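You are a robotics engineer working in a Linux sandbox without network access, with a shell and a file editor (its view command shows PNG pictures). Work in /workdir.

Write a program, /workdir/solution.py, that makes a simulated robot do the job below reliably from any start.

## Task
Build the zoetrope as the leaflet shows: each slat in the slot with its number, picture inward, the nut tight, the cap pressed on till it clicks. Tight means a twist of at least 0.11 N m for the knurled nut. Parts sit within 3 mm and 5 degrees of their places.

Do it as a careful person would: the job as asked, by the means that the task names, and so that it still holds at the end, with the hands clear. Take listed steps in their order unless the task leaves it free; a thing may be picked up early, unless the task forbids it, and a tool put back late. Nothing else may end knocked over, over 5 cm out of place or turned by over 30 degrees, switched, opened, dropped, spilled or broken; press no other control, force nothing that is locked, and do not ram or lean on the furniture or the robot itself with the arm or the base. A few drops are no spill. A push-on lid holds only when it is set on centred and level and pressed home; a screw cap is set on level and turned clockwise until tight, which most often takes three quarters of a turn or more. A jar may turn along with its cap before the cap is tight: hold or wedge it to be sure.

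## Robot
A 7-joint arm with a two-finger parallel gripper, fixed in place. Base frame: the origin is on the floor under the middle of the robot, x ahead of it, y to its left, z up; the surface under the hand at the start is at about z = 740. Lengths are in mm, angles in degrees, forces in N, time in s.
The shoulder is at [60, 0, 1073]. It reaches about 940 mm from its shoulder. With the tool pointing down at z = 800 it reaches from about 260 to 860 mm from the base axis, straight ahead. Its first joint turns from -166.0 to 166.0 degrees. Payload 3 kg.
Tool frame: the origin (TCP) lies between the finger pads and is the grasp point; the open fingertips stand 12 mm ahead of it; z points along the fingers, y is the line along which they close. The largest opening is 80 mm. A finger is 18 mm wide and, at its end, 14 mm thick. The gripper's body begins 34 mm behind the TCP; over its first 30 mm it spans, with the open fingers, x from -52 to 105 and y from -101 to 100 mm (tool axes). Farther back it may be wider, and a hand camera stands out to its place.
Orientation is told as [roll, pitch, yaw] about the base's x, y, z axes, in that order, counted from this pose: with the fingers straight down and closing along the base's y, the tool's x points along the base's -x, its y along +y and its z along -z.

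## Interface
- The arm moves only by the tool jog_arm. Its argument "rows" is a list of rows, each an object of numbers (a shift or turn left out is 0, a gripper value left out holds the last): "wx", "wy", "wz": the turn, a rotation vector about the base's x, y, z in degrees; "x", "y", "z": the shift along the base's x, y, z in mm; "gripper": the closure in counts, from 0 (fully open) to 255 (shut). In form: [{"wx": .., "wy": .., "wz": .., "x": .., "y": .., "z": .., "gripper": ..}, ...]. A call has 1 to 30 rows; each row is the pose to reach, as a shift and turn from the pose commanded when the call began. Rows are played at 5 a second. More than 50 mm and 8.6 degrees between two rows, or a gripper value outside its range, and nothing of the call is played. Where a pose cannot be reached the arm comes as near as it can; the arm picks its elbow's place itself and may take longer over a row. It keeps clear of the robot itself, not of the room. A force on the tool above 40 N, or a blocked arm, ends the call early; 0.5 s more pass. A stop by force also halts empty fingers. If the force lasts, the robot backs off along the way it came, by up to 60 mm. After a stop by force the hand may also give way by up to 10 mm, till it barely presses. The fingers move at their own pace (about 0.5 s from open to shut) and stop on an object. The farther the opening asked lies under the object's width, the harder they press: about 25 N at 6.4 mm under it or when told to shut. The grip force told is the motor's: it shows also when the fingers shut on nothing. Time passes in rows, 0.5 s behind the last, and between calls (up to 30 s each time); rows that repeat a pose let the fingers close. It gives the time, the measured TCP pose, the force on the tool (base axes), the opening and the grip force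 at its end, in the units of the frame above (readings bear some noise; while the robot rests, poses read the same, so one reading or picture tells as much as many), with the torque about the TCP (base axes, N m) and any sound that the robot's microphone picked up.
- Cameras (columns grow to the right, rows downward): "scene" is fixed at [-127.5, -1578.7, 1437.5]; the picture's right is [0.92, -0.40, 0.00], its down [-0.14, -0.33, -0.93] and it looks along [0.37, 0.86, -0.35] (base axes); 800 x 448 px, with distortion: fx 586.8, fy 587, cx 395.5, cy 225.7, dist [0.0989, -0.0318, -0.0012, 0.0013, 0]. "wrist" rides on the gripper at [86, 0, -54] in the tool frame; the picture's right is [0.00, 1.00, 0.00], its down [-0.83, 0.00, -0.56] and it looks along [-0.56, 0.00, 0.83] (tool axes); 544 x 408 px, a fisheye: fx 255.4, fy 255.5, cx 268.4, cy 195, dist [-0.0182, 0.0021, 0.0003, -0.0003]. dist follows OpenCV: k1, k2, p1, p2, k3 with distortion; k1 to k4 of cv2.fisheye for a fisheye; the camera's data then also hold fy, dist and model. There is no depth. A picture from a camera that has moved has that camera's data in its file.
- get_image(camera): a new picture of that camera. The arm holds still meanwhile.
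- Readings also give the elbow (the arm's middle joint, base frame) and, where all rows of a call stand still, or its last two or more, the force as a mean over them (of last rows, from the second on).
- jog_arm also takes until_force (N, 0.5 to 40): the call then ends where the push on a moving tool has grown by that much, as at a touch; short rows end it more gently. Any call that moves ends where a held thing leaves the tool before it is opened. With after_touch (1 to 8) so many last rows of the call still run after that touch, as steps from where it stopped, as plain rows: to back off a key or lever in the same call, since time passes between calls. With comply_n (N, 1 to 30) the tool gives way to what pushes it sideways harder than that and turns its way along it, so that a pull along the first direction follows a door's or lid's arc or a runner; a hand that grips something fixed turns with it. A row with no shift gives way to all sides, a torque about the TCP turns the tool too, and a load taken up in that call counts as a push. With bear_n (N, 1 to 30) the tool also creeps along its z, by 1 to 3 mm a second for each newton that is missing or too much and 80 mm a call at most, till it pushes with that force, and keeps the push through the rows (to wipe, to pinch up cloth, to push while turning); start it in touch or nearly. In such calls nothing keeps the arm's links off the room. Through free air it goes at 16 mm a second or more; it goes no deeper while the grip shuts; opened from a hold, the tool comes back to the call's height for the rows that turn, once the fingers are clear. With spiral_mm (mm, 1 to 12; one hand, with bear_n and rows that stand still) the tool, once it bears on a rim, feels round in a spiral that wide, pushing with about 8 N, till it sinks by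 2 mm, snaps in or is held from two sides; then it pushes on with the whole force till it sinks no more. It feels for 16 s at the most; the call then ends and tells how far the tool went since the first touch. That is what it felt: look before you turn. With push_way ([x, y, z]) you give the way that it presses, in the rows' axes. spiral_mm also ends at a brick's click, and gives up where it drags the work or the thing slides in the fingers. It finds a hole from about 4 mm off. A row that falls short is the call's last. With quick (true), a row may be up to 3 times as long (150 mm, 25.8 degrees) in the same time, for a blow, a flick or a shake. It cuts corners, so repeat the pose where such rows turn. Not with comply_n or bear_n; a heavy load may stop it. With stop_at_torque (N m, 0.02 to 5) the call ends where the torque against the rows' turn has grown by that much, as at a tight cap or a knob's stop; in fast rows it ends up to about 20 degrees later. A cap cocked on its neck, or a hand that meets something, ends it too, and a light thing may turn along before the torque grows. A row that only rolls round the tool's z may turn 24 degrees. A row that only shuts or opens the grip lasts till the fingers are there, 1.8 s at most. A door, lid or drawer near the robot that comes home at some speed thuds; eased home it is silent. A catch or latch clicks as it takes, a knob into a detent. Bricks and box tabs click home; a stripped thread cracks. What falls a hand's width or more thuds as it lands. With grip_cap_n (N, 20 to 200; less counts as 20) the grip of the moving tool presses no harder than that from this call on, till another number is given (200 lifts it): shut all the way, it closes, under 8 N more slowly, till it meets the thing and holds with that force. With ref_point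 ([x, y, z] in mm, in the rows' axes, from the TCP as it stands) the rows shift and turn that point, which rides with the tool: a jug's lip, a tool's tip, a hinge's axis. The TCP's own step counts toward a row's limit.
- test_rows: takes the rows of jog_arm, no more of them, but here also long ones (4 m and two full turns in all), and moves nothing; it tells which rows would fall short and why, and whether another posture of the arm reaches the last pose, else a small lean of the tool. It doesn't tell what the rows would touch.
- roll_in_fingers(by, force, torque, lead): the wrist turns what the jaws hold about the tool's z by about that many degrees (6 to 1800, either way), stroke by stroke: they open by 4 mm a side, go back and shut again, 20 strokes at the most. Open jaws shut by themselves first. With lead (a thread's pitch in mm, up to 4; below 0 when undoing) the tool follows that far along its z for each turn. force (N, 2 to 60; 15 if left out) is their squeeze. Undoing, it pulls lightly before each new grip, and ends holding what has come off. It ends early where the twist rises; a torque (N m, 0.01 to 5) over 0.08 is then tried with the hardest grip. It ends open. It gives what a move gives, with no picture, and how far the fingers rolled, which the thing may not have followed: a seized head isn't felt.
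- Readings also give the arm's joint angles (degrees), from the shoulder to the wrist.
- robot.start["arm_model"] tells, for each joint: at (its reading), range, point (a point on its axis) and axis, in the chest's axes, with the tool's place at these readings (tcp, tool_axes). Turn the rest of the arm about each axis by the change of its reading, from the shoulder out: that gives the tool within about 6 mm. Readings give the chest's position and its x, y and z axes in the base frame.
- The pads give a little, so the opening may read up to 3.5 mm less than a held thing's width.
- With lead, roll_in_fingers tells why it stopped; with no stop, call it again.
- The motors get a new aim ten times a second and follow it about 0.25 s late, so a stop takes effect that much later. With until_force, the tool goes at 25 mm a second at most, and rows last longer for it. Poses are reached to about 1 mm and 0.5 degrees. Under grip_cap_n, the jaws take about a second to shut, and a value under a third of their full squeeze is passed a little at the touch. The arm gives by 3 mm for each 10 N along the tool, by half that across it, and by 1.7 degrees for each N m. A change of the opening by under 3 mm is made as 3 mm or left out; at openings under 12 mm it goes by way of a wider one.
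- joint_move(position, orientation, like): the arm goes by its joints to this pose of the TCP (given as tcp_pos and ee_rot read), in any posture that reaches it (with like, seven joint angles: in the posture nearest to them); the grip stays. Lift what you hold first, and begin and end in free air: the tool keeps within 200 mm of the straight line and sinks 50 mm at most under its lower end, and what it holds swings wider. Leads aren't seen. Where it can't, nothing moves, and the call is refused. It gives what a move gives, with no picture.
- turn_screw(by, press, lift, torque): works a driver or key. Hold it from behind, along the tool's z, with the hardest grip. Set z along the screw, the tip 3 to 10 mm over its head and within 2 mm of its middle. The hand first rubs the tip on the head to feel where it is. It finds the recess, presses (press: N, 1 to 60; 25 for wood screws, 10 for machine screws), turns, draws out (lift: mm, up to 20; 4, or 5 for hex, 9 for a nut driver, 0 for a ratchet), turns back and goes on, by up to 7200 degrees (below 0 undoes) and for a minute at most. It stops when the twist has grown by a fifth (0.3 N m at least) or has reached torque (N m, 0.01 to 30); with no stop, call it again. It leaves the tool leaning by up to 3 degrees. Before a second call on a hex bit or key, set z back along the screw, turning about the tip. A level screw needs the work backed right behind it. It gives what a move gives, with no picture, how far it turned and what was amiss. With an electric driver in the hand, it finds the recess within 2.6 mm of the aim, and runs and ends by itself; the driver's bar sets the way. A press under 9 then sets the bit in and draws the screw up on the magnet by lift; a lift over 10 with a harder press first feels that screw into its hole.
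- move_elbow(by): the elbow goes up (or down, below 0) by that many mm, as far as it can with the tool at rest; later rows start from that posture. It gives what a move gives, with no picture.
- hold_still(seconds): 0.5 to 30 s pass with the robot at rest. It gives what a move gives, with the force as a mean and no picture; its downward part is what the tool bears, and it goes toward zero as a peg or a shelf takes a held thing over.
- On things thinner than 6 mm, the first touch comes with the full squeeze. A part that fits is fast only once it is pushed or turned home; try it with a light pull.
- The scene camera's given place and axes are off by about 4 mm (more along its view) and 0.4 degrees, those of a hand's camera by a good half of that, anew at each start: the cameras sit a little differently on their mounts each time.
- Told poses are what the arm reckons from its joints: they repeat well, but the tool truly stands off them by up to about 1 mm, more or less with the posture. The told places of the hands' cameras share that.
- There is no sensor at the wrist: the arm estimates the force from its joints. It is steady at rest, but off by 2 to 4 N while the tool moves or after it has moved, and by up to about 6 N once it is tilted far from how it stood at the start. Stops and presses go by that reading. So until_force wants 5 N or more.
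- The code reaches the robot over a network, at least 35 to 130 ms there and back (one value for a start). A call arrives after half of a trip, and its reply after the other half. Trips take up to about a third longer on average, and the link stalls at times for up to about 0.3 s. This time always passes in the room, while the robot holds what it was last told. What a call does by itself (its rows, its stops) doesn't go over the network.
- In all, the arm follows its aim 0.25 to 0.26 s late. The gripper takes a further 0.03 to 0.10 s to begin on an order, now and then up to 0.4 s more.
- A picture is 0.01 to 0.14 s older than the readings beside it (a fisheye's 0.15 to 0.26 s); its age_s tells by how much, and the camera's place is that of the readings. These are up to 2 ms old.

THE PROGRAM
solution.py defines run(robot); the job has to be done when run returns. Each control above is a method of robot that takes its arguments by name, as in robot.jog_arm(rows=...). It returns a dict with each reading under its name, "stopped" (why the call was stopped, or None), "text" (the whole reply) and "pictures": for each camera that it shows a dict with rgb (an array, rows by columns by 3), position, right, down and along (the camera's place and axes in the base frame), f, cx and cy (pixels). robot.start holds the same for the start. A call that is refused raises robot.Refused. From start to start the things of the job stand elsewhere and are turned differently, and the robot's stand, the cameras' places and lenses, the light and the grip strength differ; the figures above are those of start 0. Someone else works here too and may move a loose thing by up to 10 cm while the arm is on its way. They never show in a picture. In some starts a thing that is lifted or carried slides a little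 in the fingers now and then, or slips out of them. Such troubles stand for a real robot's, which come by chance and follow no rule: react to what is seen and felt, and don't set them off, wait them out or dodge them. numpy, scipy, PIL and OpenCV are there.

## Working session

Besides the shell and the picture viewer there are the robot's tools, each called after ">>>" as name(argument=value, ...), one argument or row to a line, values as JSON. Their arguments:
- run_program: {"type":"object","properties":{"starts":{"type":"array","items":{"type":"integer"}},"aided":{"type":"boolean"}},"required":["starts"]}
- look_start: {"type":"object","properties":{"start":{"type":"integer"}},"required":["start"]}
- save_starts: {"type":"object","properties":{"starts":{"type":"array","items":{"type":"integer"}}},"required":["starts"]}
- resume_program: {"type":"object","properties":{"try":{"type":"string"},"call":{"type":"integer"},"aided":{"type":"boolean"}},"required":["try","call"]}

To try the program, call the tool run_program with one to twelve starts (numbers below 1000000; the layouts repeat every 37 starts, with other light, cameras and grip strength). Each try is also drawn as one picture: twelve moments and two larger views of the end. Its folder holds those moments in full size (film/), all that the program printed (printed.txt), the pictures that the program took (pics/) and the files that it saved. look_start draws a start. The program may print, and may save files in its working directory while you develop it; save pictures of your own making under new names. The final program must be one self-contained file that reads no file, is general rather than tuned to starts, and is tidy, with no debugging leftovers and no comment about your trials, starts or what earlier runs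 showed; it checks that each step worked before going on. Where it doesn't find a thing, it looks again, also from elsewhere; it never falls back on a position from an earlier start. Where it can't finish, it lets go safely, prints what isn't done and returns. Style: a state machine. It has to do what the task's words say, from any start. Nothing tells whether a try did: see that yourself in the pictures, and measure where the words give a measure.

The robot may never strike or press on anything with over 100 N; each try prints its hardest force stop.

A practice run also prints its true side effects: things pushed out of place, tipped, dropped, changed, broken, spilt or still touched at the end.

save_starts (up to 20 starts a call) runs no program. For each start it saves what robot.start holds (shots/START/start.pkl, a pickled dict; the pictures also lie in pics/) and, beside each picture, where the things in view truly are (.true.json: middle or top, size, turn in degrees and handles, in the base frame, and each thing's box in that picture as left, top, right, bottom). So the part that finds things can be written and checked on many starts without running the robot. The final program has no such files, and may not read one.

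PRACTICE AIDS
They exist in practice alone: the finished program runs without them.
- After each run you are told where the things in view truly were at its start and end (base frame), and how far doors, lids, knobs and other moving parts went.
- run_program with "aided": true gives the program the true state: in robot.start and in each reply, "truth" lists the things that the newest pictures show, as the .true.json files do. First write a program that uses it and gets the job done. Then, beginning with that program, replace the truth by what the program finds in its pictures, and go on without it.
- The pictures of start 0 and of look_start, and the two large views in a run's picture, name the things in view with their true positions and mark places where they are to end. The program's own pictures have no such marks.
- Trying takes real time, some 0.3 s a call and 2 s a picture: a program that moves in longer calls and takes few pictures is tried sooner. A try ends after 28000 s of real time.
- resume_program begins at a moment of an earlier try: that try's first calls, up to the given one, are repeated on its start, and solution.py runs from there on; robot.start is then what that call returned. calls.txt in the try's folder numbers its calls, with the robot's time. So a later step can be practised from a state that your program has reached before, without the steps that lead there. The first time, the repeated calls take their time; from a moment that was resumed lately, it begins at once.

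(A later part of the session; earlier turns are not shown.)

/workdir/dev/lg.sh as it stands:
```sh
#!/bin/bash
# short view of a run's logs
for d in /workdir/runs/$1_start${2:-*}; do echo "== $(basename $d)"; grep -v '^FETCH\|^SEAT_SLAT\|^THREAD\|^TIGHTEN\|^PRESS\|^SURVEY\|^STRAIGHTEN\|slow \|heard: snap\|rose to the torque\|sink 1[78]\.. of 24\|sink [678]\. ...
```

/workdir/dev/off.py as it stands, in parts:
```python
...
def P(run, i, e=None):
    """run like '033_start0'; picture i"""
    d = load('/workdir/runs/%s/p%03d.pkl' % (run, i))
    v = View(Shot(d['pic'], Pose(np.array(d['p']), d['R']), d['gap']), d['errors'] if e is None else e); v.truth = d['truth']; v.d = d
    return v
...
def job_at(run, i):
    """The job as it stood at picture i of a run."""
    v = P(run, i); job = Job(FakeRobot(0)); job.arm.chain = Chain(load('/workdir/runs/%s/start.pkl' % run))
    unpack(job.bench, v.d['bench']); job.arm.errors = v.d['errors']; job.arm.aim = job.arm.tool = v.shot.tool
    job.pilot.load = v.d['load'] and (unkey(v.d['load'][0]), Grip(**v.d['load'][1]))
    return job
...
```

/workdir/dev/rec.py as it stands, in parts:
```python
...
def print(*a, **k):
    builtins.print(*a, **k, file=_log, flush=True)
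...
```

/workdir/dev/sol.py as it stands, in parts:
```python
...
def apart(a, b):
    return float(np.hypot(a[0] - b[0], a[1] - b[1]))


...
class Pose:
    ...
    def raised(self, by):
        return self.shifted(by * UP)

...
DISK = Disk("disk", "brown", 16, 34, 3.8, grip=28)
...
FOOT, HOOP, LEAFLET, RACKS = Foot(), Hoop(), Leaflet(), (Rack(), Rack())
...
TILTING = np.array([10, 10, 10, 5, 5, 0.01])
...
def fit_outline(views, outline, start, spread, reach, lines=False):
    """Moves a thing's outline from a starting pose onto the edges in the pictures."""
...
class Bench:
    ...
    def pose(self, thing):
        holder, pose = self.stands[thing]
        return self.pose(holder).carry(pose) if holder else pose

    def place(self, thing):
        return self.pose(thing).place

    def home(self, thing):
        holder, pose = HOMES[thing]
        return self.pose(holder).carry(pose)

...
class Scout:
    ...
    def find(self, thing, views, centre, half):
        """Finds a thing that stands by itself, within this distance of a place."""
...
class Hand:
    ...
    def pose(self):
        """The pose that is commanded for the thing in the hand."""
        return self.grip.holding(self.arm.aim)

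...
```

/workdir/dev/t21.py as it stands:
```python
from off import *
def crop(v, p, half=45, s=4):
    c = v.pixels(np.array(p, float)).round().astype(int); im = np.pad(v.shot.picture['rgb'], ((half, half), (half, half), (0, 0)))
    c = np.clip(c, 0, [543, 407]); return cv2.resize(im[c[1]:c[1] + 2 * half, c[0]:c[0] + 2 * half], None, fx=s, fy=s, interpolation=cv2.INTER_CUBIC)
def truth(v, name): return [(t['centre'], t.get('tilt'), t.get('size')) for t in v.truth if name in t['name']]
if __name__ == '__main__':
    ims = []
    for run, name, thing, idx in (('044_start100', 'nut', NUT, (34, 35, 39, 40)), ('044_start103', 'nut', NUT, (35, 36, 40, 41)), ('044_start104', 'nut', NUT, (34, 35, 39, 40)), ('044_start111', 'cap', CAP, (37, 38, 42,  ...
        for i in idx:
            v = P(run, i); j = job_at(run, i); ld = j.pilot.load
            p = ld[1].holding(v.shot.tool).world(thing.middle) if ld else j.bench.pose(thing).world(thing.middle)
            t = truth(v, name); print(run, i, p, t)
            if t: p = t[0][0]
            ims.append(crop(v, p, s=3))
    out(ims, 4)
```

>>> run_program(
  starts=[148,149,150,151,152,153,154,155,156,157,158,159],
  aided=true,
)

```text
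start 148: the program ran to its end; ended at 1169 s after 711 calls; force stops 0; side effects: none; picture: runs/057_start148/film.png
truly, at the start (base frame, mm): iron foot middle [463.0, 12.0, 809.0], turned 15.0 degrees; wooden column middle [498.0, 369.0, 758.0], turned -89.0 degrees; thrust bearing middle [677.0, 202.0, 745.0], turned 76.0 degrees; slotted drum disk middle [396.0, 229.0, 757.0], turned -88.0 degrees; nylon collar middle [635.0, -464.0, 744.0], turned -85.0 degrees; picture slat middle [554.0, -214.0, 794.0], turned -84.0 degrees; picture slat middle [565.0, 363.0, 794.0], turned -90.0 degrees; picture slat middle [564.0, -317.0, 794.0], turned -84.0 degrees; picture slat middle [565.0, 259.0, 794.0], turned -90.0 degrees; picture slat middle [565.0, 155.0, 794.0], turned -90.0 degrees; picture slat middle [575.0, -421.0, 794.0], turned -84.0 degrees; picture slat middle [565.0, 415.0, 794.0], turned -90.0 degrees; picture slat middle [559.0, -266.0, 794.0], turned -84.0 degrees; picture slat middle [565.0, 207.0, 794.0], turned -90.0 degrees; picture slat middle [570.0, -369.0, 794.0], turned -84.0 degrees; picture slat middle [565.0, 311.0, 794.0], turned -90.0 degrees
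truly, at the end (base frame, mm): iron foot middle [463.0, 13.0, 809.0], turned 15.0 degrees; slotted drum disk middle [463.0, 13.0, 825.0], turned -92.0 degrees; nylon collar middle [463.0, 13.0, 846.0], turned -146.0 degrees; picture slat middle [550.0, 10.0, 862.0], turned -92.0 degrees; picture slat middle [537.0, -33.0, 862.0], turned -122.0 degrees; picture slat middle [504.0, -65.0, 862.0], turned -152.0 degrees; picture slat middle [460.0, -75.0, 862.0], turned 178.0 degrees; picture slat middle [416.0, -62.0, 862.0], turned 148.0 degrees; picture slat middle [385.0, -29.0, 862.0], turned 118.0 degrees; picture slat middle [375.0, 16.0, 862.0], turned 88.0 degrees; picture slat middle [388.0, 60.0, 862.0], turned 58.0 degrees; picture slat middle [421.0, 91.0, 862.0], turned 28.0 degrees; picture slat middle [466.0, 101.0, 862.0], turned -2.0 degrees; picture slat middle [509.0, 88.0, 862.0], turned -32.0 degrees; picture slat middle [540.0, 55.0, 862.0], turned -62.0 degrees; rim hoop middle [463.0, 13.0, 907.0], turned -174.0 degrees

start 149: the program ran to its end; ended at 1222 s after 734 calls; force stops 0; side effects: none; picture: runs/057_start149/film.png
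truly, at the start (base frame, mm): iron foot middle [521.0, 531.0, 809.0], turned -23.0 degrees; wooden column middle [111.0, 690.0, 758.0], turned -171.0 degrees; thrust bearing middle [144.0, 753.0, 745.0], turned 97.0 degrees; slotted drum disk middle [250.0, 571.0, 757.0], turned -46.0 degrees; nylon collar middle [572.0, 408.0, 744.0], turned -16.0 degrees; picture slat middle [690.0, 385.0, 794.0], turned -46.0 degrees; picture slat middle [272.0, 800.0, 794.0], turned -36.0 degrees; picture slat middle [763.0, 310.0, 794.0], turned -46.0 degrees; picture slat middle [356.0, 739.0, 794.0], turned -36.0 degrees; picture slat middle [439.0, 677.0, 794.0], turned -36.0 degrees; picture slat middle [835.0, 236.0, 794.0], turned -46.0 degrees; picture slat middle [230.0, 831.0, 794.0], turned -36.0 degrees; picture slat middle [727.0, 348.0, 794.0], turned -46.0 degrees; picture slat middle [397.0, 708.0, 794.0], turned -36.0 degrees; picture slat middle [799.0, 273.0, 794.0], turned -46.0 degrees; picture slat middle [314.0, 769.0, 794.0], turned -36.0 degrees
truly, at the end (base frame, mm): iron foot middle [521.0, 531.0, 809.0], turned -24.0 degrees; slotted drum disk middle [521.0, 531.0, 825.0], turned -46.0 degrees; nylon collar middle [521.0, 531.0, 846.0], turned -167.0 degrees; picture slat middle [584.0, 593.0, 862.0], turned -46.0 degrees; picture slat middle [607.0, 553.0, 862.0], turned -76.0 degrees; picture slat middle [606.0, 507.0, 862.0], turned -106.0 degrees; picture slat middle [543.0, 446.0, 862.0], turned -166.0 degrees; picture slat middle [498.0, 446.0, 862.0], turned 164.0 degrees; picture slat middle [458.0, 470.0, 862.0], turned 134.0 degrees; picture slat middle [436.0, 509.0, 862.0], turned 105.0 degrees; picture slat middle [436.0,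 554.0, 862.0], turned 74.0 degrees; picture slat middle [460.0, 594.0, 862.0], turned 44.0 degrees; picture slat middle [499.0, 616.0, 862.0], turned 14.0 degrees; picture slat middle [545.0, 616.0, 862.0], turned -16.0 degrees; rim hoop middle [521.0, 531.0, 907.0], turned -128.0 degrees; knurled nut middle [521.0, 531.0, 859.0], turned -69.0 degrees

start 150: the program ran to its end; ended at 1137 s after 721 calls; force stops 1, the hardest at 40 N; side effects: none; picture: runs/057_start150/film.png
truly, at the start (base frame, mm): iron foot middle [480.0, 50.0, 809.0], turned -90.0 degrees; wooden column middle [392.0, 553.0, 758.0], turned -172.0 degrees; thrust bearing middle [352.0, 435.0, 745.0], turned 73.0 degrees; slotted drum disk middle [417.0, 283.0, 757.0], turned 180.0 degrees; nylon collar middle [401.0, -423.0, 744.0], turned 161.0 degrees; picture slat middle [544.0, -190.0, 794.0], turned -91.0 degrees; picture slat middle [587.0, 397.0, 794.0], turned -93.0 degrees; picture slat middle [542.0, -294.0, 794.0], turned -91.0 degrees; picture slat middle [582.0, 293.0, 794.0], turned -93.0 degrees; picture slat middle [576.0, 189.0, 794.0], turned -93.0 degrees; picture slat middle [540.0, -398.0, 794.0], turned -91.0 degrees; picture slat middle [590.0, 449.0, 794.0], turned -93.0 degrees; picture slat middle [543.0, -242.0, 794.0], turned -91.0 degrees; picture slat middle [579.0, 241.0, 794.0], turned -93.0 degrees; picture slat middle [541.0, -346.0, 794.0], turned -91.0 degrees; picture slat middle [584.0, 345.0, 794.0], turned -93.0 degrees
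truly, at the end (base frame, mm): iron foot middle [479.0, 50.0, 809.0], turned -92.0 degrees; slotted drum disk middle [479.0, 50.0, 825.0], turned 177.0 degrees; nylon collar middle [479.0, 50.0, 846.0], turned 158.0 degrees; picture slat middle [432.0, -24.0, 862.0], turned 147.0 degrees; picture slat middle [401.0, 10.0, 862.0], turned 117.0 degrees; picture slat middle [392.0, 54.0, 862.0], turned 87.0 degrees; picture slat middle [405.0, 98.0, 862.0], turned 57.0 degrees; picture slat middle [439.0, 128.0, 862.0], turned 27.0 degrees; picture slat middle [483.0, 137.0, 862.0], turned -3.0 degrees; picture slat middle [527.0, 123.0, 862.0], turned -33.0 degrees; picture slat middle [557.0, 90.0, 862.0], turned -63.0 degrees; picture slat middle [567.0, 45.0, 862.0], turned -92.0 degrees; picture slat middle [553.0, 2.0, 862.0], turned -123.0 degrees; picture slat middle [519.0, -29.0, 862.0], turned -152.0 degrees; rim hoop middle [478.0, 49.0, 907.0], turned 62.0 degrees; knurled nut middle [479.0, 50.0, 859.0], turned 163.0 degrees

start 151: the program ran to its end; ended at 1098 s after 661 calls; force stops 0; side effects: none; picture: runs/057_start151/film.png
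truly, at the start (base frame, mm): iron foot middle [353.0, 325.0, 809.0], turned -40.0 degrees; wooden column middle [194.0, 778.0, 758.0], turned -88.0 degrees; thrust bearing middle [364.0, 786.0, 745.0], turned -52.0 degrees; slotted drum disk middle [193.0, 495.0, 757.0], turned -57.0 degrees; nylon collar middle [872.0, 162.0, 744.0], turned -121.0 degrees; picture slat middle [648.0, 290.0, 794.0], turned -43.0 degrees; picture slat middle [278.0, 642.0, 794.0], turned -44.0 degrees; picture slat middle [723.0, 219.0, 794.0], turned -43.0 degrees; picture slat middle [352.0, 569.0, 794.0], turned -44.0 degrees; picture slat middle [426.0, 496.0, 794.0], turned -44.0 degrees; picture slat middle [799.0, 147.0, 794.0], turned -43.0 degrees; picture slat middle [241.0, 678.0, 794.0], turned -44.0 degrees; picture slat middle [685.0, 254.0, 794.0], turned -43.0 degrees; picture slat middle [389.0, 533.0, 794.0], turned -44.0 degrees; picture slat middle [761.0, 183.0, 794.0], turned -43.0 degrees; picture slat middle [315.0, 606.0, 794.0], turned -44.0 degrees
truly, at the end (base frame, mm): iron foot middle [353.0, 324.0, 809.0], turned -40.0 degrees; slotted drum disk middle [353.0, 324.0, 825.0], turned -59.0 degrees; nylon collar middle [353.0, 324.0, 846.0], turned 164.0 degrees; picture slat middle [428.0, 369.0, 862.0], turned -60.0 degrees; picture slat middle [440.0, 325.0, 862.0], turned -89.0 degrees; picture slat middle [429.0, 281.0, 862.0], turned -119.0 degrees; picture slat middle [397.0, 248.0, 862.0], turned -150.0 degrees; picture slat middle [353.0, 236.0, 862.0], turned -180.0 degrees; picture slat middle [310.0, 247.0, 862.0], turned 150.0 degrees; picture slat middle [277.0, 279.0, 862.0], turned 120.0 degrees; picture slat middle [264.0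, 323.0, 862.0], turned 91.0 degrees; picture slat middle [276.0, 367.0, 862.0], turned 61.0 degrees; picture slat middle [308.0, 400.0, 862.0], turned 31.0 degrees; picture slat middle [352.0, 412.0, 862.0], turned 1.0 degrees; picture slat middle [396.0, 401.0, 862.0], turned -29.0 degrees; rim hoop middle [353.0, 323.0, 907.0], turned 151.0 degrees

start 152: the program ran to its end; ended at 1329 s after 815 calls; force stops 0; side effects: none; picture: runs/057_start152/film.png
truly, at the start (base frame, mm): iron foot middle [178.0, 470.0, 809.0], turned -151.0 degrees; wooden column middle [-50.0, 750.0, 758.0], turned -15.0 degrees; thrust bearing middle [86.0, 380.0, 745.0], turned 71.0 degrees; slotted drum disk middle [10.0, 612.0, 757.0], turned -45.0 degrees; nylon collar middle [666.0, 318.0, 744.0], turned 159.0 degrees; picture slat middle [393.0, 457.0, 794.0], turned -47.0 degrees; picture slat middle [59.0, 821.0, 794.0], turned -39.0 degrees; picture slat middle [464.0, 381.0, 794.0], turned -47.0 degrees; picture slat middle [140.0, 756.0, 794.0], turned -39.0 degrees; picture slat middle [221.0, 691.0, 794.0], turned -39.0 degrees; picture slat middle [535.0, 305.0, 794.0], turned -47.0 degrees; picture slat middle [19.0, 854.0, 794.0], turned -39.0 degrees; picture slat middle [428.0, 419.0, 794.0], turned -47.0 degrees; picture slat middle [181.0, 723.0, 794.0], turned -39.0 degrees; picture slat middle [499.0, 343.0, 794.0], turned -47.0 degrees; picture slat middle [100.0, 789.0, 794.0], turned -39.0 degrees
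truly, at the end (base frame, mm): iron foot middle [178.0, 470.0, 809.0], turned -154.0 degrees; wooden column middle [178.0, 470.0, 780.0], turned 86.0 degrees; slotted drum disk middle [178.0, 470.0, 825.0], turned -19.0 degrees; nylon collar middle [178.0, 470.0, 846.0], turned 125.0 degrees; picture slat middle [206.0, 553.0, 862.0], turned -19.0 degrees; picture slat middle [244.0, 528.0, 862.0], turned -49.0 degrees; picture slat middle [264.0, 488.0, 862.0], turned -79.0 degrees; picture slat middle [262.0, 442.0, 862.0], turned -109.0 degrees; picture slat middle [236.0, 404.0, 862.0], turned -139.0 degrees; picture slat middle [196.0, 384.0, 862.0], turned -169.0 degrees; picture slat middle [150.0, 386.0, 862.0], turned 161.0 degrees; picture slat middle [112.0, 412.0, 862.0], turned 131.0 degrees; picture slat middle [92.0, 452.0, 862.0], turned 101.0 degrees; picture slat middle [95.0, 498.0, 862.0], turned 72.0 degrees; picture slat middle [120.0, 536.0, 862.0], turned 41.0 degrees; picture slat middle [160.0, 556.0, 862.0], turned 11.0 degrees

start 153: the program ran to its end; ended at 1167 s after 732 calls; force stops 0; side effects: none; picture: runs/057_start153/film.png
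truly, at the start (base frame, mm): iron foot middle [357.0, 440.0, 809.0], turned 38.0 degrees; wooden column middle [70.0, 754.0, 758.0], turned -118.0 degrees; slotted drum disk middle [139.0, 549.0, 757.0], turned -41.0 degrees; nylon collar middle [687.0, 72.0, 744.0], turned -171.0 degrees; picture slat middle [579.0, 376.0, 794.0], turned -44.0 degrees; picture slat middle [187.0, 748.0, 794.0], turned -45.0 degrees; picture slat middle [653.0, 303.0, 794.0], turned -44.0 degrees; picture slat middle [261.0, 674.0, 794.0], turned -45.0 degrees; picture slat middle [334.0, 600.0, 794.0], turned -45.0 degrees; picture slat middle [728.0, 231.0, 794.0], turned -44.0 degrees; picture slat middle [150.0, 785.0, 794.0], turned -45.0 degrees; picture slat middle [616.0, 340.0, 794.0], turned -44.0 degrees; picture slat middle [297.0, 637.0, 794.0], turned -45.0 degrees; picture slat middle [690.0, 267.0, 794.0], turned -44.0 degrees; picture slat middle [224.0, 711.0, 794.0], turned -45.0 degrees; picture slat middle [541.0, 412.0, 794.0], turned -44.0 degrees
truly, at the end (base frame, mm): iron foot middle [358.0, 439.0, 809.0], turned 37.0 degrees; slotted drum disk middle [358.0, 439.0, 825.0], turned -46.0 degrees; nylon collar middle [358.0, 439.0, 846.0], turned 114.0 degrees; picture slat middle [420.0, 501.0, 862.0], turned -46.0 degrees; picture slat middle [443.0, 461.0, 862.0], turned -76.0 degrees; picture slat middle [442.0, 416.0, 862.0], turned -106.0 degrees; picture slat middle [379.0, 354.0, 862.0], turned -166.0 degrees; picture slat middle [334.0, 354.0, 862.0], turned 164.0 degrees; picture slat middle [295.0, 378.0, 862.0], turned 134.0 degrees; picture slat middle [272.0, 418.0, 862.0], turned 104.0 degrees; picture slat middle [273.0, 463.0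, 862.0], turned 74.0 degrees; picture slat middle [296.0, 503.0, 862.0], turned 44.0 degrees; picture slat middle [335.0, 524.0, 862.0], turned 14.0 degrees; picture slat middle [381.0, 524.0, 862.0], turned -16.0 degrees; rim hoop middle [357.0, 439.0, 907.0], turned 125.0 degrees; knurled nut middle [358.0, 439.0, 859.0], turned -9.0 degrees

start 154: the program ran to its end; ended at 1206 s after 768 calls; force stops 0; side effects: none; picture: runs/057_start154/film.png
truly, at the start (base frame, mm): iron foot middle [458.0, 329.0, 809.0], turned -72.0 degrees; wooden column middle [194.0, 668.0, 758.0], turned -25.0 degrees; slotted drum disk middle [255.0, 486.0, 757.0], turned -38.0 degrees; nylon collar middle [830.0, -19.0, 744.0], turned -118.0 degrees; picture slat middle [626.0, 366.0, 794.0], turned -40.0 degrees; picture slat middle [392.0, 649.0, 794.0], turned -55.0 degrees; picture slat middle [705.0, 299.0, 794.0], turned -40.0 degrees; picture slat middle [451.0, 563.0, 794.0], turned -55.0 degrees; picture slat middle [511.0, 478.0, 794.0], turned -55.0 degrees; picture slat middle [785.0, 233.0, 794.0], turned -40.0 degrees; picture slat middle [363.0, 691.0, 794.0], turned -55.0 degrees; picture slat middle [666.0, 333.0, 794.0], turned -40.0 degrees; picture slat middle [481.0, 520.0, 794.0], turned -55.0 degrees; picture slat middle [745.0, 266.0, 794.0], turned -40.0 degrees; picture slat middle [422.0, 606.0, 794.0], turned -55.0 degrees; picture slat middle [586.0, 400.0, 794.0], turned -40.0 degrees
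truly, at the end (base frame, mm): iron foot middle [457.0, 328.0, 809.0], turned -75.0 degrees; slotted drum disk middle [458.0, 328.0, 825.0], turned -139.0 degrees; nylon collar middle [458.0, 328.0, 846.0], turned -2.0 degrees; picture slat middle [475.0, 242.0, 862.0], turned -169.0 degrees; picture slat middle [430.0, 245.0, 862.0], turned 161.0 degrees; picture slat middle [392.0, 270.0, 862.0], turned 131.0 degrees; picture slat middle [372.0, 311.0, 862.0], turned 102.0 degrees; picture slat middle [375.0, 356.0, 862.0], turned 71.0 degrees; picture slat middle [399.0, 394.0, 862.0], turned 41.0 degrees; picture slat middle [440.0, 414.0, 862.0], turned 11.0 degrees; picture slat middle [485.0, 412.0, 862.0], turned -19.0 degrees; picture slat middle [524.0, 387.0, 862.0], turned -49.0 degrees; picture slat middle [544.0, 345.0, 862.0], turned -79.0 degrees; picture slat middle [541.0, 300.0, 862.0], turned -109.0 degrees; rim hoop middle [459.0, 328.0, 907.0], turned -151.0 degrees; knurled nut middle [457.0, 328.0, 859.0], turned -5.0 degrees

start 155: the program ran to its end; ended at 1053 s after 663 calls; force stops 0; side effects: none; picture: runs/057_start155/film.png
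truly, at the start (base frame, mm): iron foot middle [562.0, 465.0, 809.0], turned -42.0 degrees; wooden column middle [137.0, 790.0, 758.0], turned -94.0 degrees; thrust bearing middle [379.0, 717.0, 745.0], turned 103.0 degrees; slotted drum disk middle [211.0, 519.0, 757.0], turned -40.0 degrees; nylon collar middle [612.0, 44.0, 744.0], turned 120.0 degrees; picture slat middle [682.0, 298.0, 794.0], turned -36.0 degrees; picture slat middle [284.0, 685.0, 794.0], turned -42.0 degrees; picture slat middle [766.0, 237.0, 794.0], turned -36.0 degrees; picture slat middle [361.0, 616.0, 794.0], turned -42.0 degrees; picture slat middle [439.0, 547.0, 794.0], turned -42.0 degrees; picture slat middle [851.0, 176.0, 794.0], turned -36.0 degrees; picture slat middle [245.0, 720.0, 794.0], turned -42.0 degrees; picture slat middle [724.0, 267.0, 794.0], turned -36.0 degrees; picture slat middle [400.0, 582.0, 794.0], turned -42.0 degrees; picture slat middle [809.0, 206.0, 794.0], turned -36.0 degrees; picture slat middle [323.0, 651.0, 794.0], turned -42.0 degrees
truly, at the end (base frame, mm): iron foot middle [562.0, 466.0, 809.0], turned -44.0 degrees; slotted drum disk middle [562.0, 466.0, 825.0], turned -50.0 degrees; nylon collar middle [562.0, 466.0, 846.0], turned 130.0 degrees; picture slat middle [628.0, 523.0, 862.0], turned -49.0 degrees; picture slat middle [648.0, 482.0, 862.0], turned -80.0 degrees; picture slat middle [645.0, 436.0, 862.0], turned -110.0 degrees; picture slat middle [578.0, 379.0, 862.0], turned -170.0 degrees; picture slat middle [532.0, 383.0, 862.0], turned 160.0 degrees; picture slat middle [495.0, 409.0, 862.0], turned 130.0 degrees; picture slat middle [475.0, 450.0, 862.0], turned 101.0 degrees; picture slat middle [479.0, 495.0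, 862.0], turned 70.0 degrees; picture slat middle [505.0, 533.0, 862.0], turned 41.0 degrees; picture slat middle [546.0, 552.0, 862.0], turned 11.0 degrees; picture slat middle [591.0, 549.0, 862.0], turned -20.0 degrees; rim hoop middle [561.0, 466.0, 907.0], turned -142.0 degrees; knurled nut middle [562.0, 466.0, 859.0], turned 84.0 degrees

start 156: the program ran to its end; ended at 1260 s after 787 calls; force stops 0; side effects: none; picture: runs/057_start156/film.png
truly, at the start (base frame, mm): iron foot middle [376.0, 419.0, 809.0], turned 114.0 degrees; wooden column middle [246.0, 739.0, 758.0], turned 68.0 degrees; slotted drum disk middle [84.0, 493.0, 757.0], turned -45.0 degrees; nylon collar middle [666.0, 27.0, 744.0], turned 88.0 degrees; picture slat middle [580.0, 329.0, 794.0], turned -39.0 degrees; picture slat middle [134.0, 735.0, 794.0], turned -51.0 degrees; picture slat middle [661.0, 264.0, 794.0], turned -39.0 degrees; picture slat middle [200.0, 653.0, 794.0], turned -51.0 degrees; picture slat middle [265.0, 572.0, 794.0], turned -51.0 degrees; picture slat middle [742.0, 199.0, 794.0], turned -39.0 degrees; picture slat middle [102.0, 775.0, 794.0], turned -51.0 degrees; picture slat middle [621.0, 297.0, 794.0], turned -39.0 degrees; picture slat middle [232.0, 613.0, 794.0], turned -51.0 degrees; picture slat middle [702.0, 231.0, 794.0], turned -39.0 degrees; picture slat middle [167.0, 694.0, 794.0], turned -51.0 degrees; picture slat middle [539.0, 362.0, 794.0], turned -39.0 degrees
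truly, at the end (base frame, mm): iron foot middle [375.0, 417.0, 809.0], turned 110.0 degrees; slotted drum disk middle [375.0, 418.0, 825.0], turned -52.0 degrees; nylon collar middle [375.0, 417.0, 846.0], turned 80.0 degrees; picture slat middle [444.0, 472.0, 862.0], turned -52.0 degrees; picture slat middle [461.0, 430.0, 862.0], turned -83.0 degrees; picture slat middle [386.0, 332.0, 862.0], turned -172.0 degrees; picture slat middle [342.0, 338.0, 862.0], turned 158.0 degrees; picture slat middle [305.0, 364.0, 862.0], turned 128.0 degrees; picture slat middle [288.0, 406.0, 862.0], turned 98.0 degrees; picture slat middle [293.0, 451.0, 862.0], turned 68.0 degrees; picture slat middle [321.0, 488.0, 862.0], turned 38.0 degrees; picture slat middle [363.0, 505.0, 862.0], turned 8.0 degrees; picture slat middle [408.0, 499.0, 862.0], turned -22.0 degrees; rim hoop middle [373.0, 420.0, 907.0], turned 48.0 degrees; knurled nut middle [375.0, 417.0, 859.0], turned 148.0 degrees; spindle cap middle [375.0, 417.0, 877.0], turned -134.0 degrees

start 157: the program ran to its end; ended at 1177 s after 730 calls; force stops 0; side effects: none; picture: runs/057_start157/film.png
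truly, at the start (base frame, mm): iron foot middle [436.0, 422.0, 809.0], turned -51.0 degrees; wooden column middle [-6.0, 646.0, 758.0], turned -36.0 degrees; thrust bearing middle [118.0, 690.0, 745.0], turned 112.0 degrees; slotted drum disk middle [227.0, 545.0, 757.0], turned 75.0 degrees; nylon collar middle [711.0, 84.0, 744.0], turned -135.0 degrees; picture slat middle [617.0, 440.0, 794.0], turned -43.0 degrees; picture slat middle [259.0, 799.0, 794.0], turned -45.0 degrees; picture slat middle [693.0, 368.0, 794.0], turned -43.0 degrees; picture slat middle [332.0, 725.0, 794.0], turned -45.0 degrees; picture slat middle [406.0, 652.0, 794.0], turned -45.0 degrees; picture slat middle [768.0, 297.0, 794.0], turned -43.0 degrees; picture slat middle [222.0, 836.0, 794.0], turned -45.0 degrees; picture slat middle [655.0, 404.0, 794.0], turned -43.0 degrees; picture slat middle [369.0, 688.0, 794.0], turned -45.0 degrees; picture slat middle [731.0, 333.0, 794.0], turned -43.0 degrees; picture slat middle [296.0, 762.0, 794.0], turned -45.0 degrees
truly, at the end (base frame, mm): iron foot middle [436.0, 423.0, 809.0], turned -59.0 degrees; wooden column middle [436.0, 423.0, 780.0], turned 62.0 degrees; slotted drum disk middle [436.0, 422.0, 825.0], turned 82.0 degrees; nylon collar middle [436.0, 422.0, 846.0], turned -158.0 degrees; picture slat middle [349.0, 435.0, 862.0], turned 82.0 degrees; picture slat middle [367.0, 476.0, 862.0], turned 52.0 degrees; picture slat middle [403.0, 504.0, 862.0], turned 22.0 degrees; picture slat middle [448.0, 509.0, 862.0], turned -8.0 degrees; picture slat middle [490.0, 492.0, 862.0], turned -38.0 degrees; picture slat middle [517.0, 455.0, 862.0], turned -68.0 degrees; picture slat middle [522.0, 410.0, 862.0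], turned -98.0 degrees; picture slat middle [504.0, 368.0, 862.0], turned -128.0 degrees; picture slat middle [468.0, 341.0, 862.0], turned -158.0 degrees; picture slat middle [423.0, 335.0, 862.0], turned 171.0 degrees; picture slat middle [381.0, 353.0, 862.0], turned 142.0 degrees; picture slat middle [354.0, 390.0, 862.0], turned 112.0 degrees

start 158: the program ran to its end; ended at 1117 s after 673 calls; force stops 0; side effects: none; picture: runs/057_start158/film.png
truly, at the start (base frame, mm): iron foot middle [295.0, 404.0, 809.0], turned -26.0 degrees; wooden column middle [-37.0, 661.0, 758.0], turned -160.0 degrees; slotted drum disk middle [142.0, 553.0, 757.0], turned -46.0 degrees; nylon collar middle [523.0, 35.0, 744.0], turned -53.0 degrees; picture slat middle [579.0, 346.0, 794.0], turned -37.0 degrees; picture slat middle [191.0, 767.0, 794.0], turned -52.0 degrees; picture slat middle [662.0, 283.0, 794.0], turned -37.0 degrees; picture slat middle [255.0, 685.0, 794.0], turned -52.0 degrees; picture slat middle [319.0, 603.0, 794.0], turned -52.0 degrees; picture slat middle [745.0, 220.0, 794.0], turned -37.0 degrees; picture slat middle [159.0, 808.0, 794.0], turned -52.0 degrees; picture slat middle [621.0, 314.0, 794.0], turned -37.0 degrees; picture slat middle [287.0, 644.0, 794.0], turned -52.0 degrees; picture slat middle [704.0, 252.0, 794.0], turned -37.0 degrees; picture slat middle [223.0, 726.0, 794.0], turned -52.0 degrees; picture slat middle [538.0, 377.0, 794.0], turned -37.0 degrees
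truly, at the end (base frame, mm): iron foot middle [294.0, 403.0, 809.0], turned -29.0 degrees; slotted drum disk middle [294.0, 403.0, 825.0], turned -49.0 degrees; nylon collar middle [294.0, 403.0, 846.0], turned -57.0 degrees; picture slat middle [360.0, 461.0, 862.0], turned -49.0 degrees; picture slat middle [380.0, 420.0, 862.0], turned -79.0 degrees; picture slat middle [377.0, 375.0, 862.0], turned -109.0 degrees; picture slat middle [310.0, 317.0, 862.0], turned -169.0 degrees; picture slat middle [265.0, 320.0, 862.0], turned 161.0 degrees; picture slat middle [228.0, 346.0, 862.0], turned 131.0 degrees; picture slat middle [208.0, 387.0, 862.0], turned 101.0 degrees; picture slat middle [211.0, 432.0, 862.0], turned 71.0 degrees; picture slat middle [236.0, 470.0, 862.0], turned 41.0 degrees; picture slat middle [277.0, 490.0, 862.0], turned 11.0 degrees; picture slat middle [323.0, 487.0, 862.0], turned -19.0 degrees; rim hoop middle [294.0, 403.0, 907.0], turned -13.0 degrees; knurled nut middle [294.0, 403.0, 859.0], turned 94.0 degrees

start 159: the program ran to its end; ended at 1192 s after 700 calls; force stops 0; side effects: none; picture: runs/057_start159/film.png
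truly, at the start (base frame, mm): iron foot middle [459.0, 259.0, 809.0], turned -55.0 degrees; wooden column middle [130.0, 492.0, 758.0], turned 174.0 degrees; slotted drum disk middle [274.0, 399.0, 757.0], turned -152.0 degrees; nylon collar middle [740.0, 38.0, 744.0], turned 159.0 degrees; picture slat middle [643.0, 290.0, 794.0], turned -48.0 degrees; picture slat middle [296.0, 642.0, 794.0], turned -37.0 degrees; picture slat middle [712.0, 212.0, 794.0], turned -48.0 degrees; picture slat middle [379.0, 580.0, 794.0], turned -37.0 degrees; picture slat middle [462.0, 518.0, 794.0], turned -37.0 degrees; picture slat middle [782.0, 135.0, 794.0], turned -48.0 degrees; picture slat middle [254.0, 673.0, 794.0], turned -37.0 degrees; picture slat middle [678.0, 251.0, 794.0], turned -48.0 degrees; picture slat middle [421.0, 549.0, 794.0], turned -37.0 degrees; picture slat middle [747.0, 174.0, 794.0], turned -48.0 degrees; picture slat middle [337.0, 611.0, 794.0], turned -37.0 degrees; picture slat middle [608.0, 329.0, 794.0], turned -48.0 degrees
truly, at the end (base frame, mm): iron foot middle [459.0, 260.0, 809.0], turned -55.0 degrees; slotted drum disk middle [459.0, 260.0, 825.0], turned -151.0 degrees; nylon collar middle [459.0, 260.0, 846.0], turned 158.0 degrees; picture slat middle [457.0, 172.0, 862.0], turned 179.0 degrees; picture slat middle [413.0, 185.0, 862.0], turned 148.0 degrees; picture slat middle [382.0, 217.0, 862.0], turned 119.0 degrees; picture slat middle [372.0, 262.0, 862.0], turned 88.0 degrees; picture slat middle [384.0, 306.0, 862.0], turned 58.0 degrees; picture slat middle [417.0, 337.0, 862.0], turned 28.0 degrees; picture slat middle [461.0, 348.0, 862.0], turned -1.0 degrees; picture slat middle [505.0, 335.0, 862.0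], turned -32.0 degrees; picture slat middle [536.0, 302.0, 862.0], turned -62.0 degrees; picture slat middle [547.0, 258.0, 862.0], turned -92.0 degrees; picture slat middle [534.0, 214.0, 862.0], turned -122.0 degrees; rim hoop middle [460.0, 259.0, 907.0], turned -169.0 degrees; knurled nut middle [459.0, 260.0, 859.0], turned -103.0 degrees
```

```bash
cd /workdir; cat > dev/sm.sh <<'E'
#!/bin/bash
# one line per start of a run
for d in /workdir/runs/$1_start*; do echo "$(basename $d): $(grep -c TROUBLE $d/log.txt) tr; $(grep leans $d/log.txt | tail -1 | tr -d '[]' | awk '{m=0; for(i=2;i<NF-1;i++){v=$i<0?-$i:$i; if(v>m)m=v}; printf "lean<=%.1f", m}'); $(tail -2 $d/log.txt | tr '\n' '|' | cut -c1-200)"; done
E
chmod +x dev/sm.sh; dev/sm.sh 057;  dev/lg.sh 057 '*' 150 | grep -v 'hunt p\|down at\|sink \|hoop \[\|leans\|^END'
```

```text
057_start148: 0 tr; lean<=0.5;    hoop [-0.3 -1.3  0.3] tilt 0.6 share 0.76|END calls 711 done 19|
057_start149: 0 tr; lean<=0.7;    hoop [ 0.2 -0.1  0.3] tilt 0.3 share 0.83|END calls 734 done 19|
057_start150: 1 tr; lean<=1.0;    hoop [-0.6 -0.5 -0.2] tilt 0.2 share 0.96|END calls 721 done 19|
057_start151: 1 tr; lean<=0.8;    hoop [-0.1 -1.   0.2] tilt 0.1 share 0.93|END calls 661 done 19|
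057_start152: 1 tr; lean<=0.8;    hoop [0.2 0.2 0.3] tilt 0.1 share 0.88|END calls 815 done 19|
057_start153: 4 tr; lean<=1.0;    hoop [-0.2 -0.4  0.1] tilt 0.4 share 0.85|END calls 732 done 19|
057_start154: 0 tr; lean<=1.0;    hoop [ 1.  -0.1  0.2] tilt 0.3 share 0.88|END calls 768 done 19|
057_start155: 0 tr; lean<=0.5;    hoop [-0.3 -0.5  0.6] tilt 0.5 share 0.79|END calls 663 done 19|
057_start156: 2 tr; lean<=2.5;    hoop [-1.3  1.6  0.6] tilt 0.5 share 0.84|END calls 787 done 19|
057_start157: 0 tr; lean<=1.0;    hoop [-1.9  0.3  0.4] tilt 0.2 share 0.93|END calls 730 done 19|
057_start158: 0 tr; lean<=0.5;    hoop [ 0.6 -1.1  0.6] tilt 0.5 share 0.77|END calls 673 done 19|
057_start159: 0 tr; lean<=0.5;    hoop [ 0.4 -0.9  0.4] tilt 0.5 share 0.83|END calls 700 done 19|
== 057_start148
== 057_start149
SET_DOWN nut t=203 p=29 c=133
SHIFT_RACK slat 7 t=584 p=42 c=281
SHIFT_RACK slat 7 t=606 p=43 c=296
   ! refused 492 joint_move it found no way there; nothing moved {'position': [451.0, 477.0, 1018.0], 'orientation': [0.0, 22.0, 134.0], 'like': [56.0
== 057_start150
   ! 254 jog_arm t=510 [480.5, 49.9, 898.8] 0.0 stopped in row 1: the force on the tool passed its limit at 40 N (the readings are from after the stop
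  TROUBLE the cap does not click
== 057_start151
  TROUBLE the collar is not where it was
SEARCH collar t=198 p=29 c=129
   confirm 0.80 [885.  85. 744.] tilt 0 true tilt 0 err [ 0. -0. -1.]
   FOUND collar None [885.  85. 744.] tilt 0 true tilt 0 err [ 0. -0. -1.]
== 057_start152
   ! refused 436 joint_move it found no way there; nothing moved {'position': [162.0, 383.0, 1018.0], 'orientation': [0.0, 38.0, 163.0], 'like': [90.0
  TROUBLE the hoop is not where it was
SEARCH hoop t=1144 p=89 c=699
   confirm 0.93 [178. 472. 906.] tilt 0
   FOUND hoop None [178. 472. 906.] tilt 0
SET_DOWN hoop t=1202 p=97 c=733
== 057_start153
  TROUBLE the fingers hold nothing
SEARCH bearing t=167 p=26 c=116
   confirm 0.87 [256. 815. 745.] tilt 0 true tilt 0 err [-1. -0. -0.]
   FOUND bearing None [256. 815. 745.] tilt 0 true tilt 0 err [-1. -0. -0.]
   ! 207 jog_arm t=315 [687.7, 71.3, 852.1] 0.0 stopped in row 3: the held thing left the tool [] 0.7 
  TROUBLE a move ended early: stopped in row 3: the held thing left the tool
SEARCH collar t=319 p=43 c=210
   confirm 0.94 [691.  69. 744.] tilt 0 true tilt 0 err [-0. -1. -1.]
   FOUND collar None [691.  69. 744.] tilt 0 true tilt 0 err [-0. -1. -1.]
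== 057_start154
SET_DOWN nut t=190 p=29 c=132
== 057_start155
== 057_start156
   ! 543 jog_arm t=897 [166.3, 693.4, 864.0] 0.0 stopped in row 1: the held thing left the tool [] -0.8 
  TROUBLE a move ended early: stopped in row 1: the held thing left the tool
SEARCH slat 11 t=902 p=74 c=546
   confirm 0.74 [158. 704. 796.] tilt 20 true tilt 20 err [-0. -0. -2.]
   FOUND slat 11 None [158. 704. 796.] tilt 20 true tilt 20 err [-0. -0. -2.]
== 057_start157
== 057_start158
== 057_start159
```

```bash
cd /workdir; grep -A3 "^STRAIGHTEN\|^SEAT_HOOP\|^INSPECT" runs/057_start156/log.txt | grep -v '^--' | cut -c1-150; echo; grep -B1 -A2 "^INSPECT\|^SEAT_HOOP" runs/057_start152/log.txt runs/057_start157/log.txt -h | cut -c1-150; grep -B3 -A8 "passed its limit" runs/057_start150/log.txt | cut -c1-250; cd dev; cat > t43.py <<E
from t21 import *
import re
for f in sorted(glob.glob('/workdir/runs/05[2-7]*/log.txt')):
    run=f.split('/')[-2]; L=open(f).read()
    if 'done 19' not in L: continue
    n=len(glob.glob(f[:-7]+'p???.pkl')); vs=[P(run,n-k) for k in (1,2)]
    j=job_at(run,n-1); j.scout.find(DISK, vs, j.bench.place(DISK), 20); home=j.bench.home(HOOP)
    fit = fit_outline(vs, HOOP.outline, home.raised(2), TILTING, 7)
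    T={t['name']:np.array(t['centre']) for v in vs for t in v.truth}
    sl=[t for t in vs[0].truth if 'slat' in t['name'] and t['centre'][2]>850]
    print(run, 'fit', (fit.pose.place-home.place).round(1), '%.1f'%apart(fit.pose.place,home.place), 'true', T['rim hoop'][:2]-T['slotted drum disk'][:2] if 'rim hoop' in T else None, 'disk err', (home.place-T['slotted drum disk'])[:2].round(1), 'tilts', max(t.get('tilt',0) for t in sl))
E
python3 t43.py
```

```text
STRAIGHTEN hoop t=1012 p=87 c=622
   leans [ 4.2  3.8  3.7  3.5  3.8  3.8  4.   0.   4.2 -0.2 -0.5 -0.4] p 89
STRAIGHTEN hoop t=1104 p=89 c=685
   leans [-0.1 -3.8  3.8 -0.5 -0.5  1.   3.9 -0.2  3.8 -0.2 -0.5 -0.5] p 91
STRAIGHTEN hoop t=1158 p=91 c=720
   leans [-0.1 -3.8 -4.  -0.2 -0.2 -0.1  0.1  0.   3.7 -0.2 -0.5 -0.4] p 93
STRAIGHTEN hoop t=1198 p=93 c=748
   leans [ 0.2  0.2  0.  -0.5 -0.2 -0.1 -0.1  0.  -0.2  0.  -0.5 -0.3] p 95
FETCH hoop t=1211 p=95 c=756
SEAT_HOOP hoop t=1225 p=96 c=766
   HAND hoop p 96 off [-7.  -0.8 -6.1] tilt 4 gap 14.3
   HAND hoop p 97 off [ 1.2 -1.4 -6.1] tilt 4 gap 14.3
INSPECT None t=1243 p=98 c=779
   leans [ 0.1 -0.5 -2.5 -2.5 -2.2 -1.8 -0.1  0.   0.2  0.2  0.  -0.2] p 100
   hoop [-1.3  1.6  0.6] tilt 0.5 share 0.84
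END calls 787 done 19

FETCH hoop t=1096 p=84 c=668
SEAT_HOOP hoop t=1110 p=85 c=678
INSPECT None t=1128 p=87 c=691
   leans [-0.2 -0.2 -0.2 -1.5 -1.  -1.  -1.1 -1.2 -0.5  0.  -4.5  0. ] p 89
   hoop [0.1 2.  0.4] tilt 0.2 share 0.90
--
FETCH hoop t=1280 p=101 c=784
SEAT_HOOP hoop t=1295 p=102 c=794
INSPECT None t=1313 p=104 c=807
   leans [-0.4  0.  -0.2 -0.5 -0.5 -0.2 -0.1  0.  -0.2 -0.2 -0.5 -0.8] p 106
   hoop [0.2 0.2 0.3] tilt 0.1 share 0.88
--
FETCH hoop t=1129 p=88 c=699
SEAT_HOOP hoop t=1144 p=89 c=709
INSPECT None t=1161 p=91 c=722
   leans [-0.5 -0.2  0.   0.   0.2 -0.5 -1.  -1.  -0.8 -0.5 -0.5 -0.8] p 93
   hoop [-1.9  0.3  0.4] tilt 0.2 share 0.93
THREAD cap t=481 p=38 c=231
   sink 7.5 of 12.0 [478.5  50.  876.6] [0.5, 0.0, 2.0]
PRESS cap t=495 p=39 c=240
   ! 254 jog_arm t=510 [480.5, 49.9, 898.8] 0.0 stopped in row 1: the force on the tool passed its limit at 40 N (the readings are from after the stop); the commanded pose is now the measured one [] 1.3 
  TROUBLE the cap does not click
RECOVER cap t=510 p=40 c=255
PRESS cap t=515 p=40 c=258
   ! 268 jog_arm t=525 [479.9, 49.5, 898.7] 0.0  ['heard: snap'] 20.7 
FETCH slat 1 t=529 p=42 c=273
SEAT_SLAT slat 1 t=545 p=43 c=286
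FETCH slat 2 t=563 p=45 c=299
SEAT_SLAT slat 2 t=580 p=46 c=313
052_start112 fit [ 0.3 -0.3  0.2] 0.5 true None disk err [0.7 0.6] tilts 0
052_start114 fit [ 0.1 -1.   0.1] 1.0 true None disk err [-0.1  0.6] tilts 0
052_start115 fit [0.1 0.5 0.6] 0.5 true None disk err [-0.9  1.2] tilts 0
052_start118 fit [ 0.6 -1.3  0.3] 1.5 true [1. 0.] disk err [0.4 0.1] tilts 0
052_start121 fit [ 0.1 -1.  -0.3] 1.0 true None disk err [ 0.2 -0.6] tilts 0
052_start122 fit [-0.3 -1.1  0.4] 1.1 true None disk err [-0.8  0.4] tilts 2
052_start123 fit [-0.8 -0.7  0.6] 1.0 true None disk err [-0.6  0.2] tilts 0
053_start124 fit [ 0.3 -0.3  0.2] 0.4 true None disk err [ 0.9 -0.5] tilts 0
053_start125 fit [-0.6  0.2  0.2] 0.6 true None disk err [ 0.5 -1.3] tilts 2
053_start126 fit [-0.6 -0.   0.4] 0.6 true None disk err [ 0.6 -0.2] tilts 0
053_start127 fit [-1.  -0.6  0.4] 1.1 true None disk err [ 0.6 -0.3] tilts 0
053_start128 fit [-1.  -0.5  0.1] 1.1 true [0. 0.] disk err [0.1 0.1] tilts 0
053_start129 fit [-0.8  0.2  0.8] 0.8 true None disk err [0.8 0.1] tilts 0
053_start130 fit [ 0.4 -1.2  0.4] 1.3 true None disk err [ 0.1 -0.1] tilts 0
053_start131 fit [ 0.8 -0.3  0.5] 0.8 true None disk err [0.  0.4] tilts 0
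053_start132 fit [-1.2  0.5  0.3] 1.3 true None disk err [-0.2  0.2] tilts 0
053_start133 fit [-0.7 -0.5  0.7] 0.8 true None disk err [-0.6  0.7] tilts 0
053_start134 fit [-0.5 -0.   0.2] 0.5 true None disk err [-0.7 -0.1] tilts 0
053_start135 fit [-0.   0.4  0.1] 0.4 true [1. 0.] disk err [-0.1 -0.2] tilts 0
054_start136 fit [-0.4  0.2  0.2] 0.4 true None disk err [-0.2 -0.5] tilts 0
054_start137 fit [-0.2 -0.3 -0. ] 0.4 true None disk err [-0.3 -0.1] tilts 0
054_start138 fit [ 0.1 -1.1  0. ] 1.1 true None disk err [-0.2 -0.4] tilts 0
054_start141 fit [ 0.5 -0.  -0.1] 0.5 true None disk err [-0.3  0.3] tilts 0
054_start142 fit [-0.8  0.2 -0.2] 0.8 true None disk err [-1.1 -1. ] tilts 0
054_start143 fit [ 0.8 -0.3  0.7] 0.9 true None disk err [1.1 0.1] tilts 0
054_start144 fit [-0.7 -0.4  0.6] 0.8 true None disk err [-0.5  0.8] tilts 0
054_start145 fit [-1.  -0.6  0.3] 1.2 true None disk err [ 0.4 -0.5] tilts 0
054_start146 fit [0.6 1.  0.1] 1.2 true None disk err [-0.5 -0.1] tilts 0
054_start147 fit [-0.7  0.3  0.4] 0.7 true None disk err [0.1 0.5] tilts 1
057_start148 fit [-0.3 -1.3  0.3] 1.3 true None disk err [0.3 0.1] tilts 0
057_start149 fit [ 0.2 -0.1  0.3] 0.2 true None disk err [ 0.4 -0.2] tilts 0
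057_start150 fit [-0.6 -0.5 -0.2] 0.8 true [-1. -1.] disk err [-0.1 -0.2] tilts 1
057_start151 fit [-0.1 -1.   0.2] 1.0 true None disk err [-0.4 -0.2] tilts 0
057_start152 fit [0.2 0.2 0.3] 0.3 true None disk err [ 0.1 -0.2] tilts 0
057_start153 fit [-0.2 -0.4  0.1] 0.5 true None disk err [-0.9  0.2] tilts 0
057_start154 fit [ 1.  -0.1  0.2] 1.0 true None disk err [-0.6  0.2] tilts 1
057_start155 fit [-0.3 -0.5  0.6] 0.6 true None disk err [-0.5  0. ] tilts 0
057_start156 fit [-1.3  1.6  0.6] 2.0 true [-2.  2.] disk err [-0.9 -0.2] tilts 3
057_start157 fit [-1.9  0.3  0.4] 2.0 true None disk err [-1.1  1.4] tilts 1
057_start158 fit [ 0.6 -1.1  0.6] 1.2 true None disk err [-0.4  0.4] tilts 0
057_start159 fit [ 0.4 -0.9  0.4] 0.9 true None disk err [0.7 0.5] tilts 0
```

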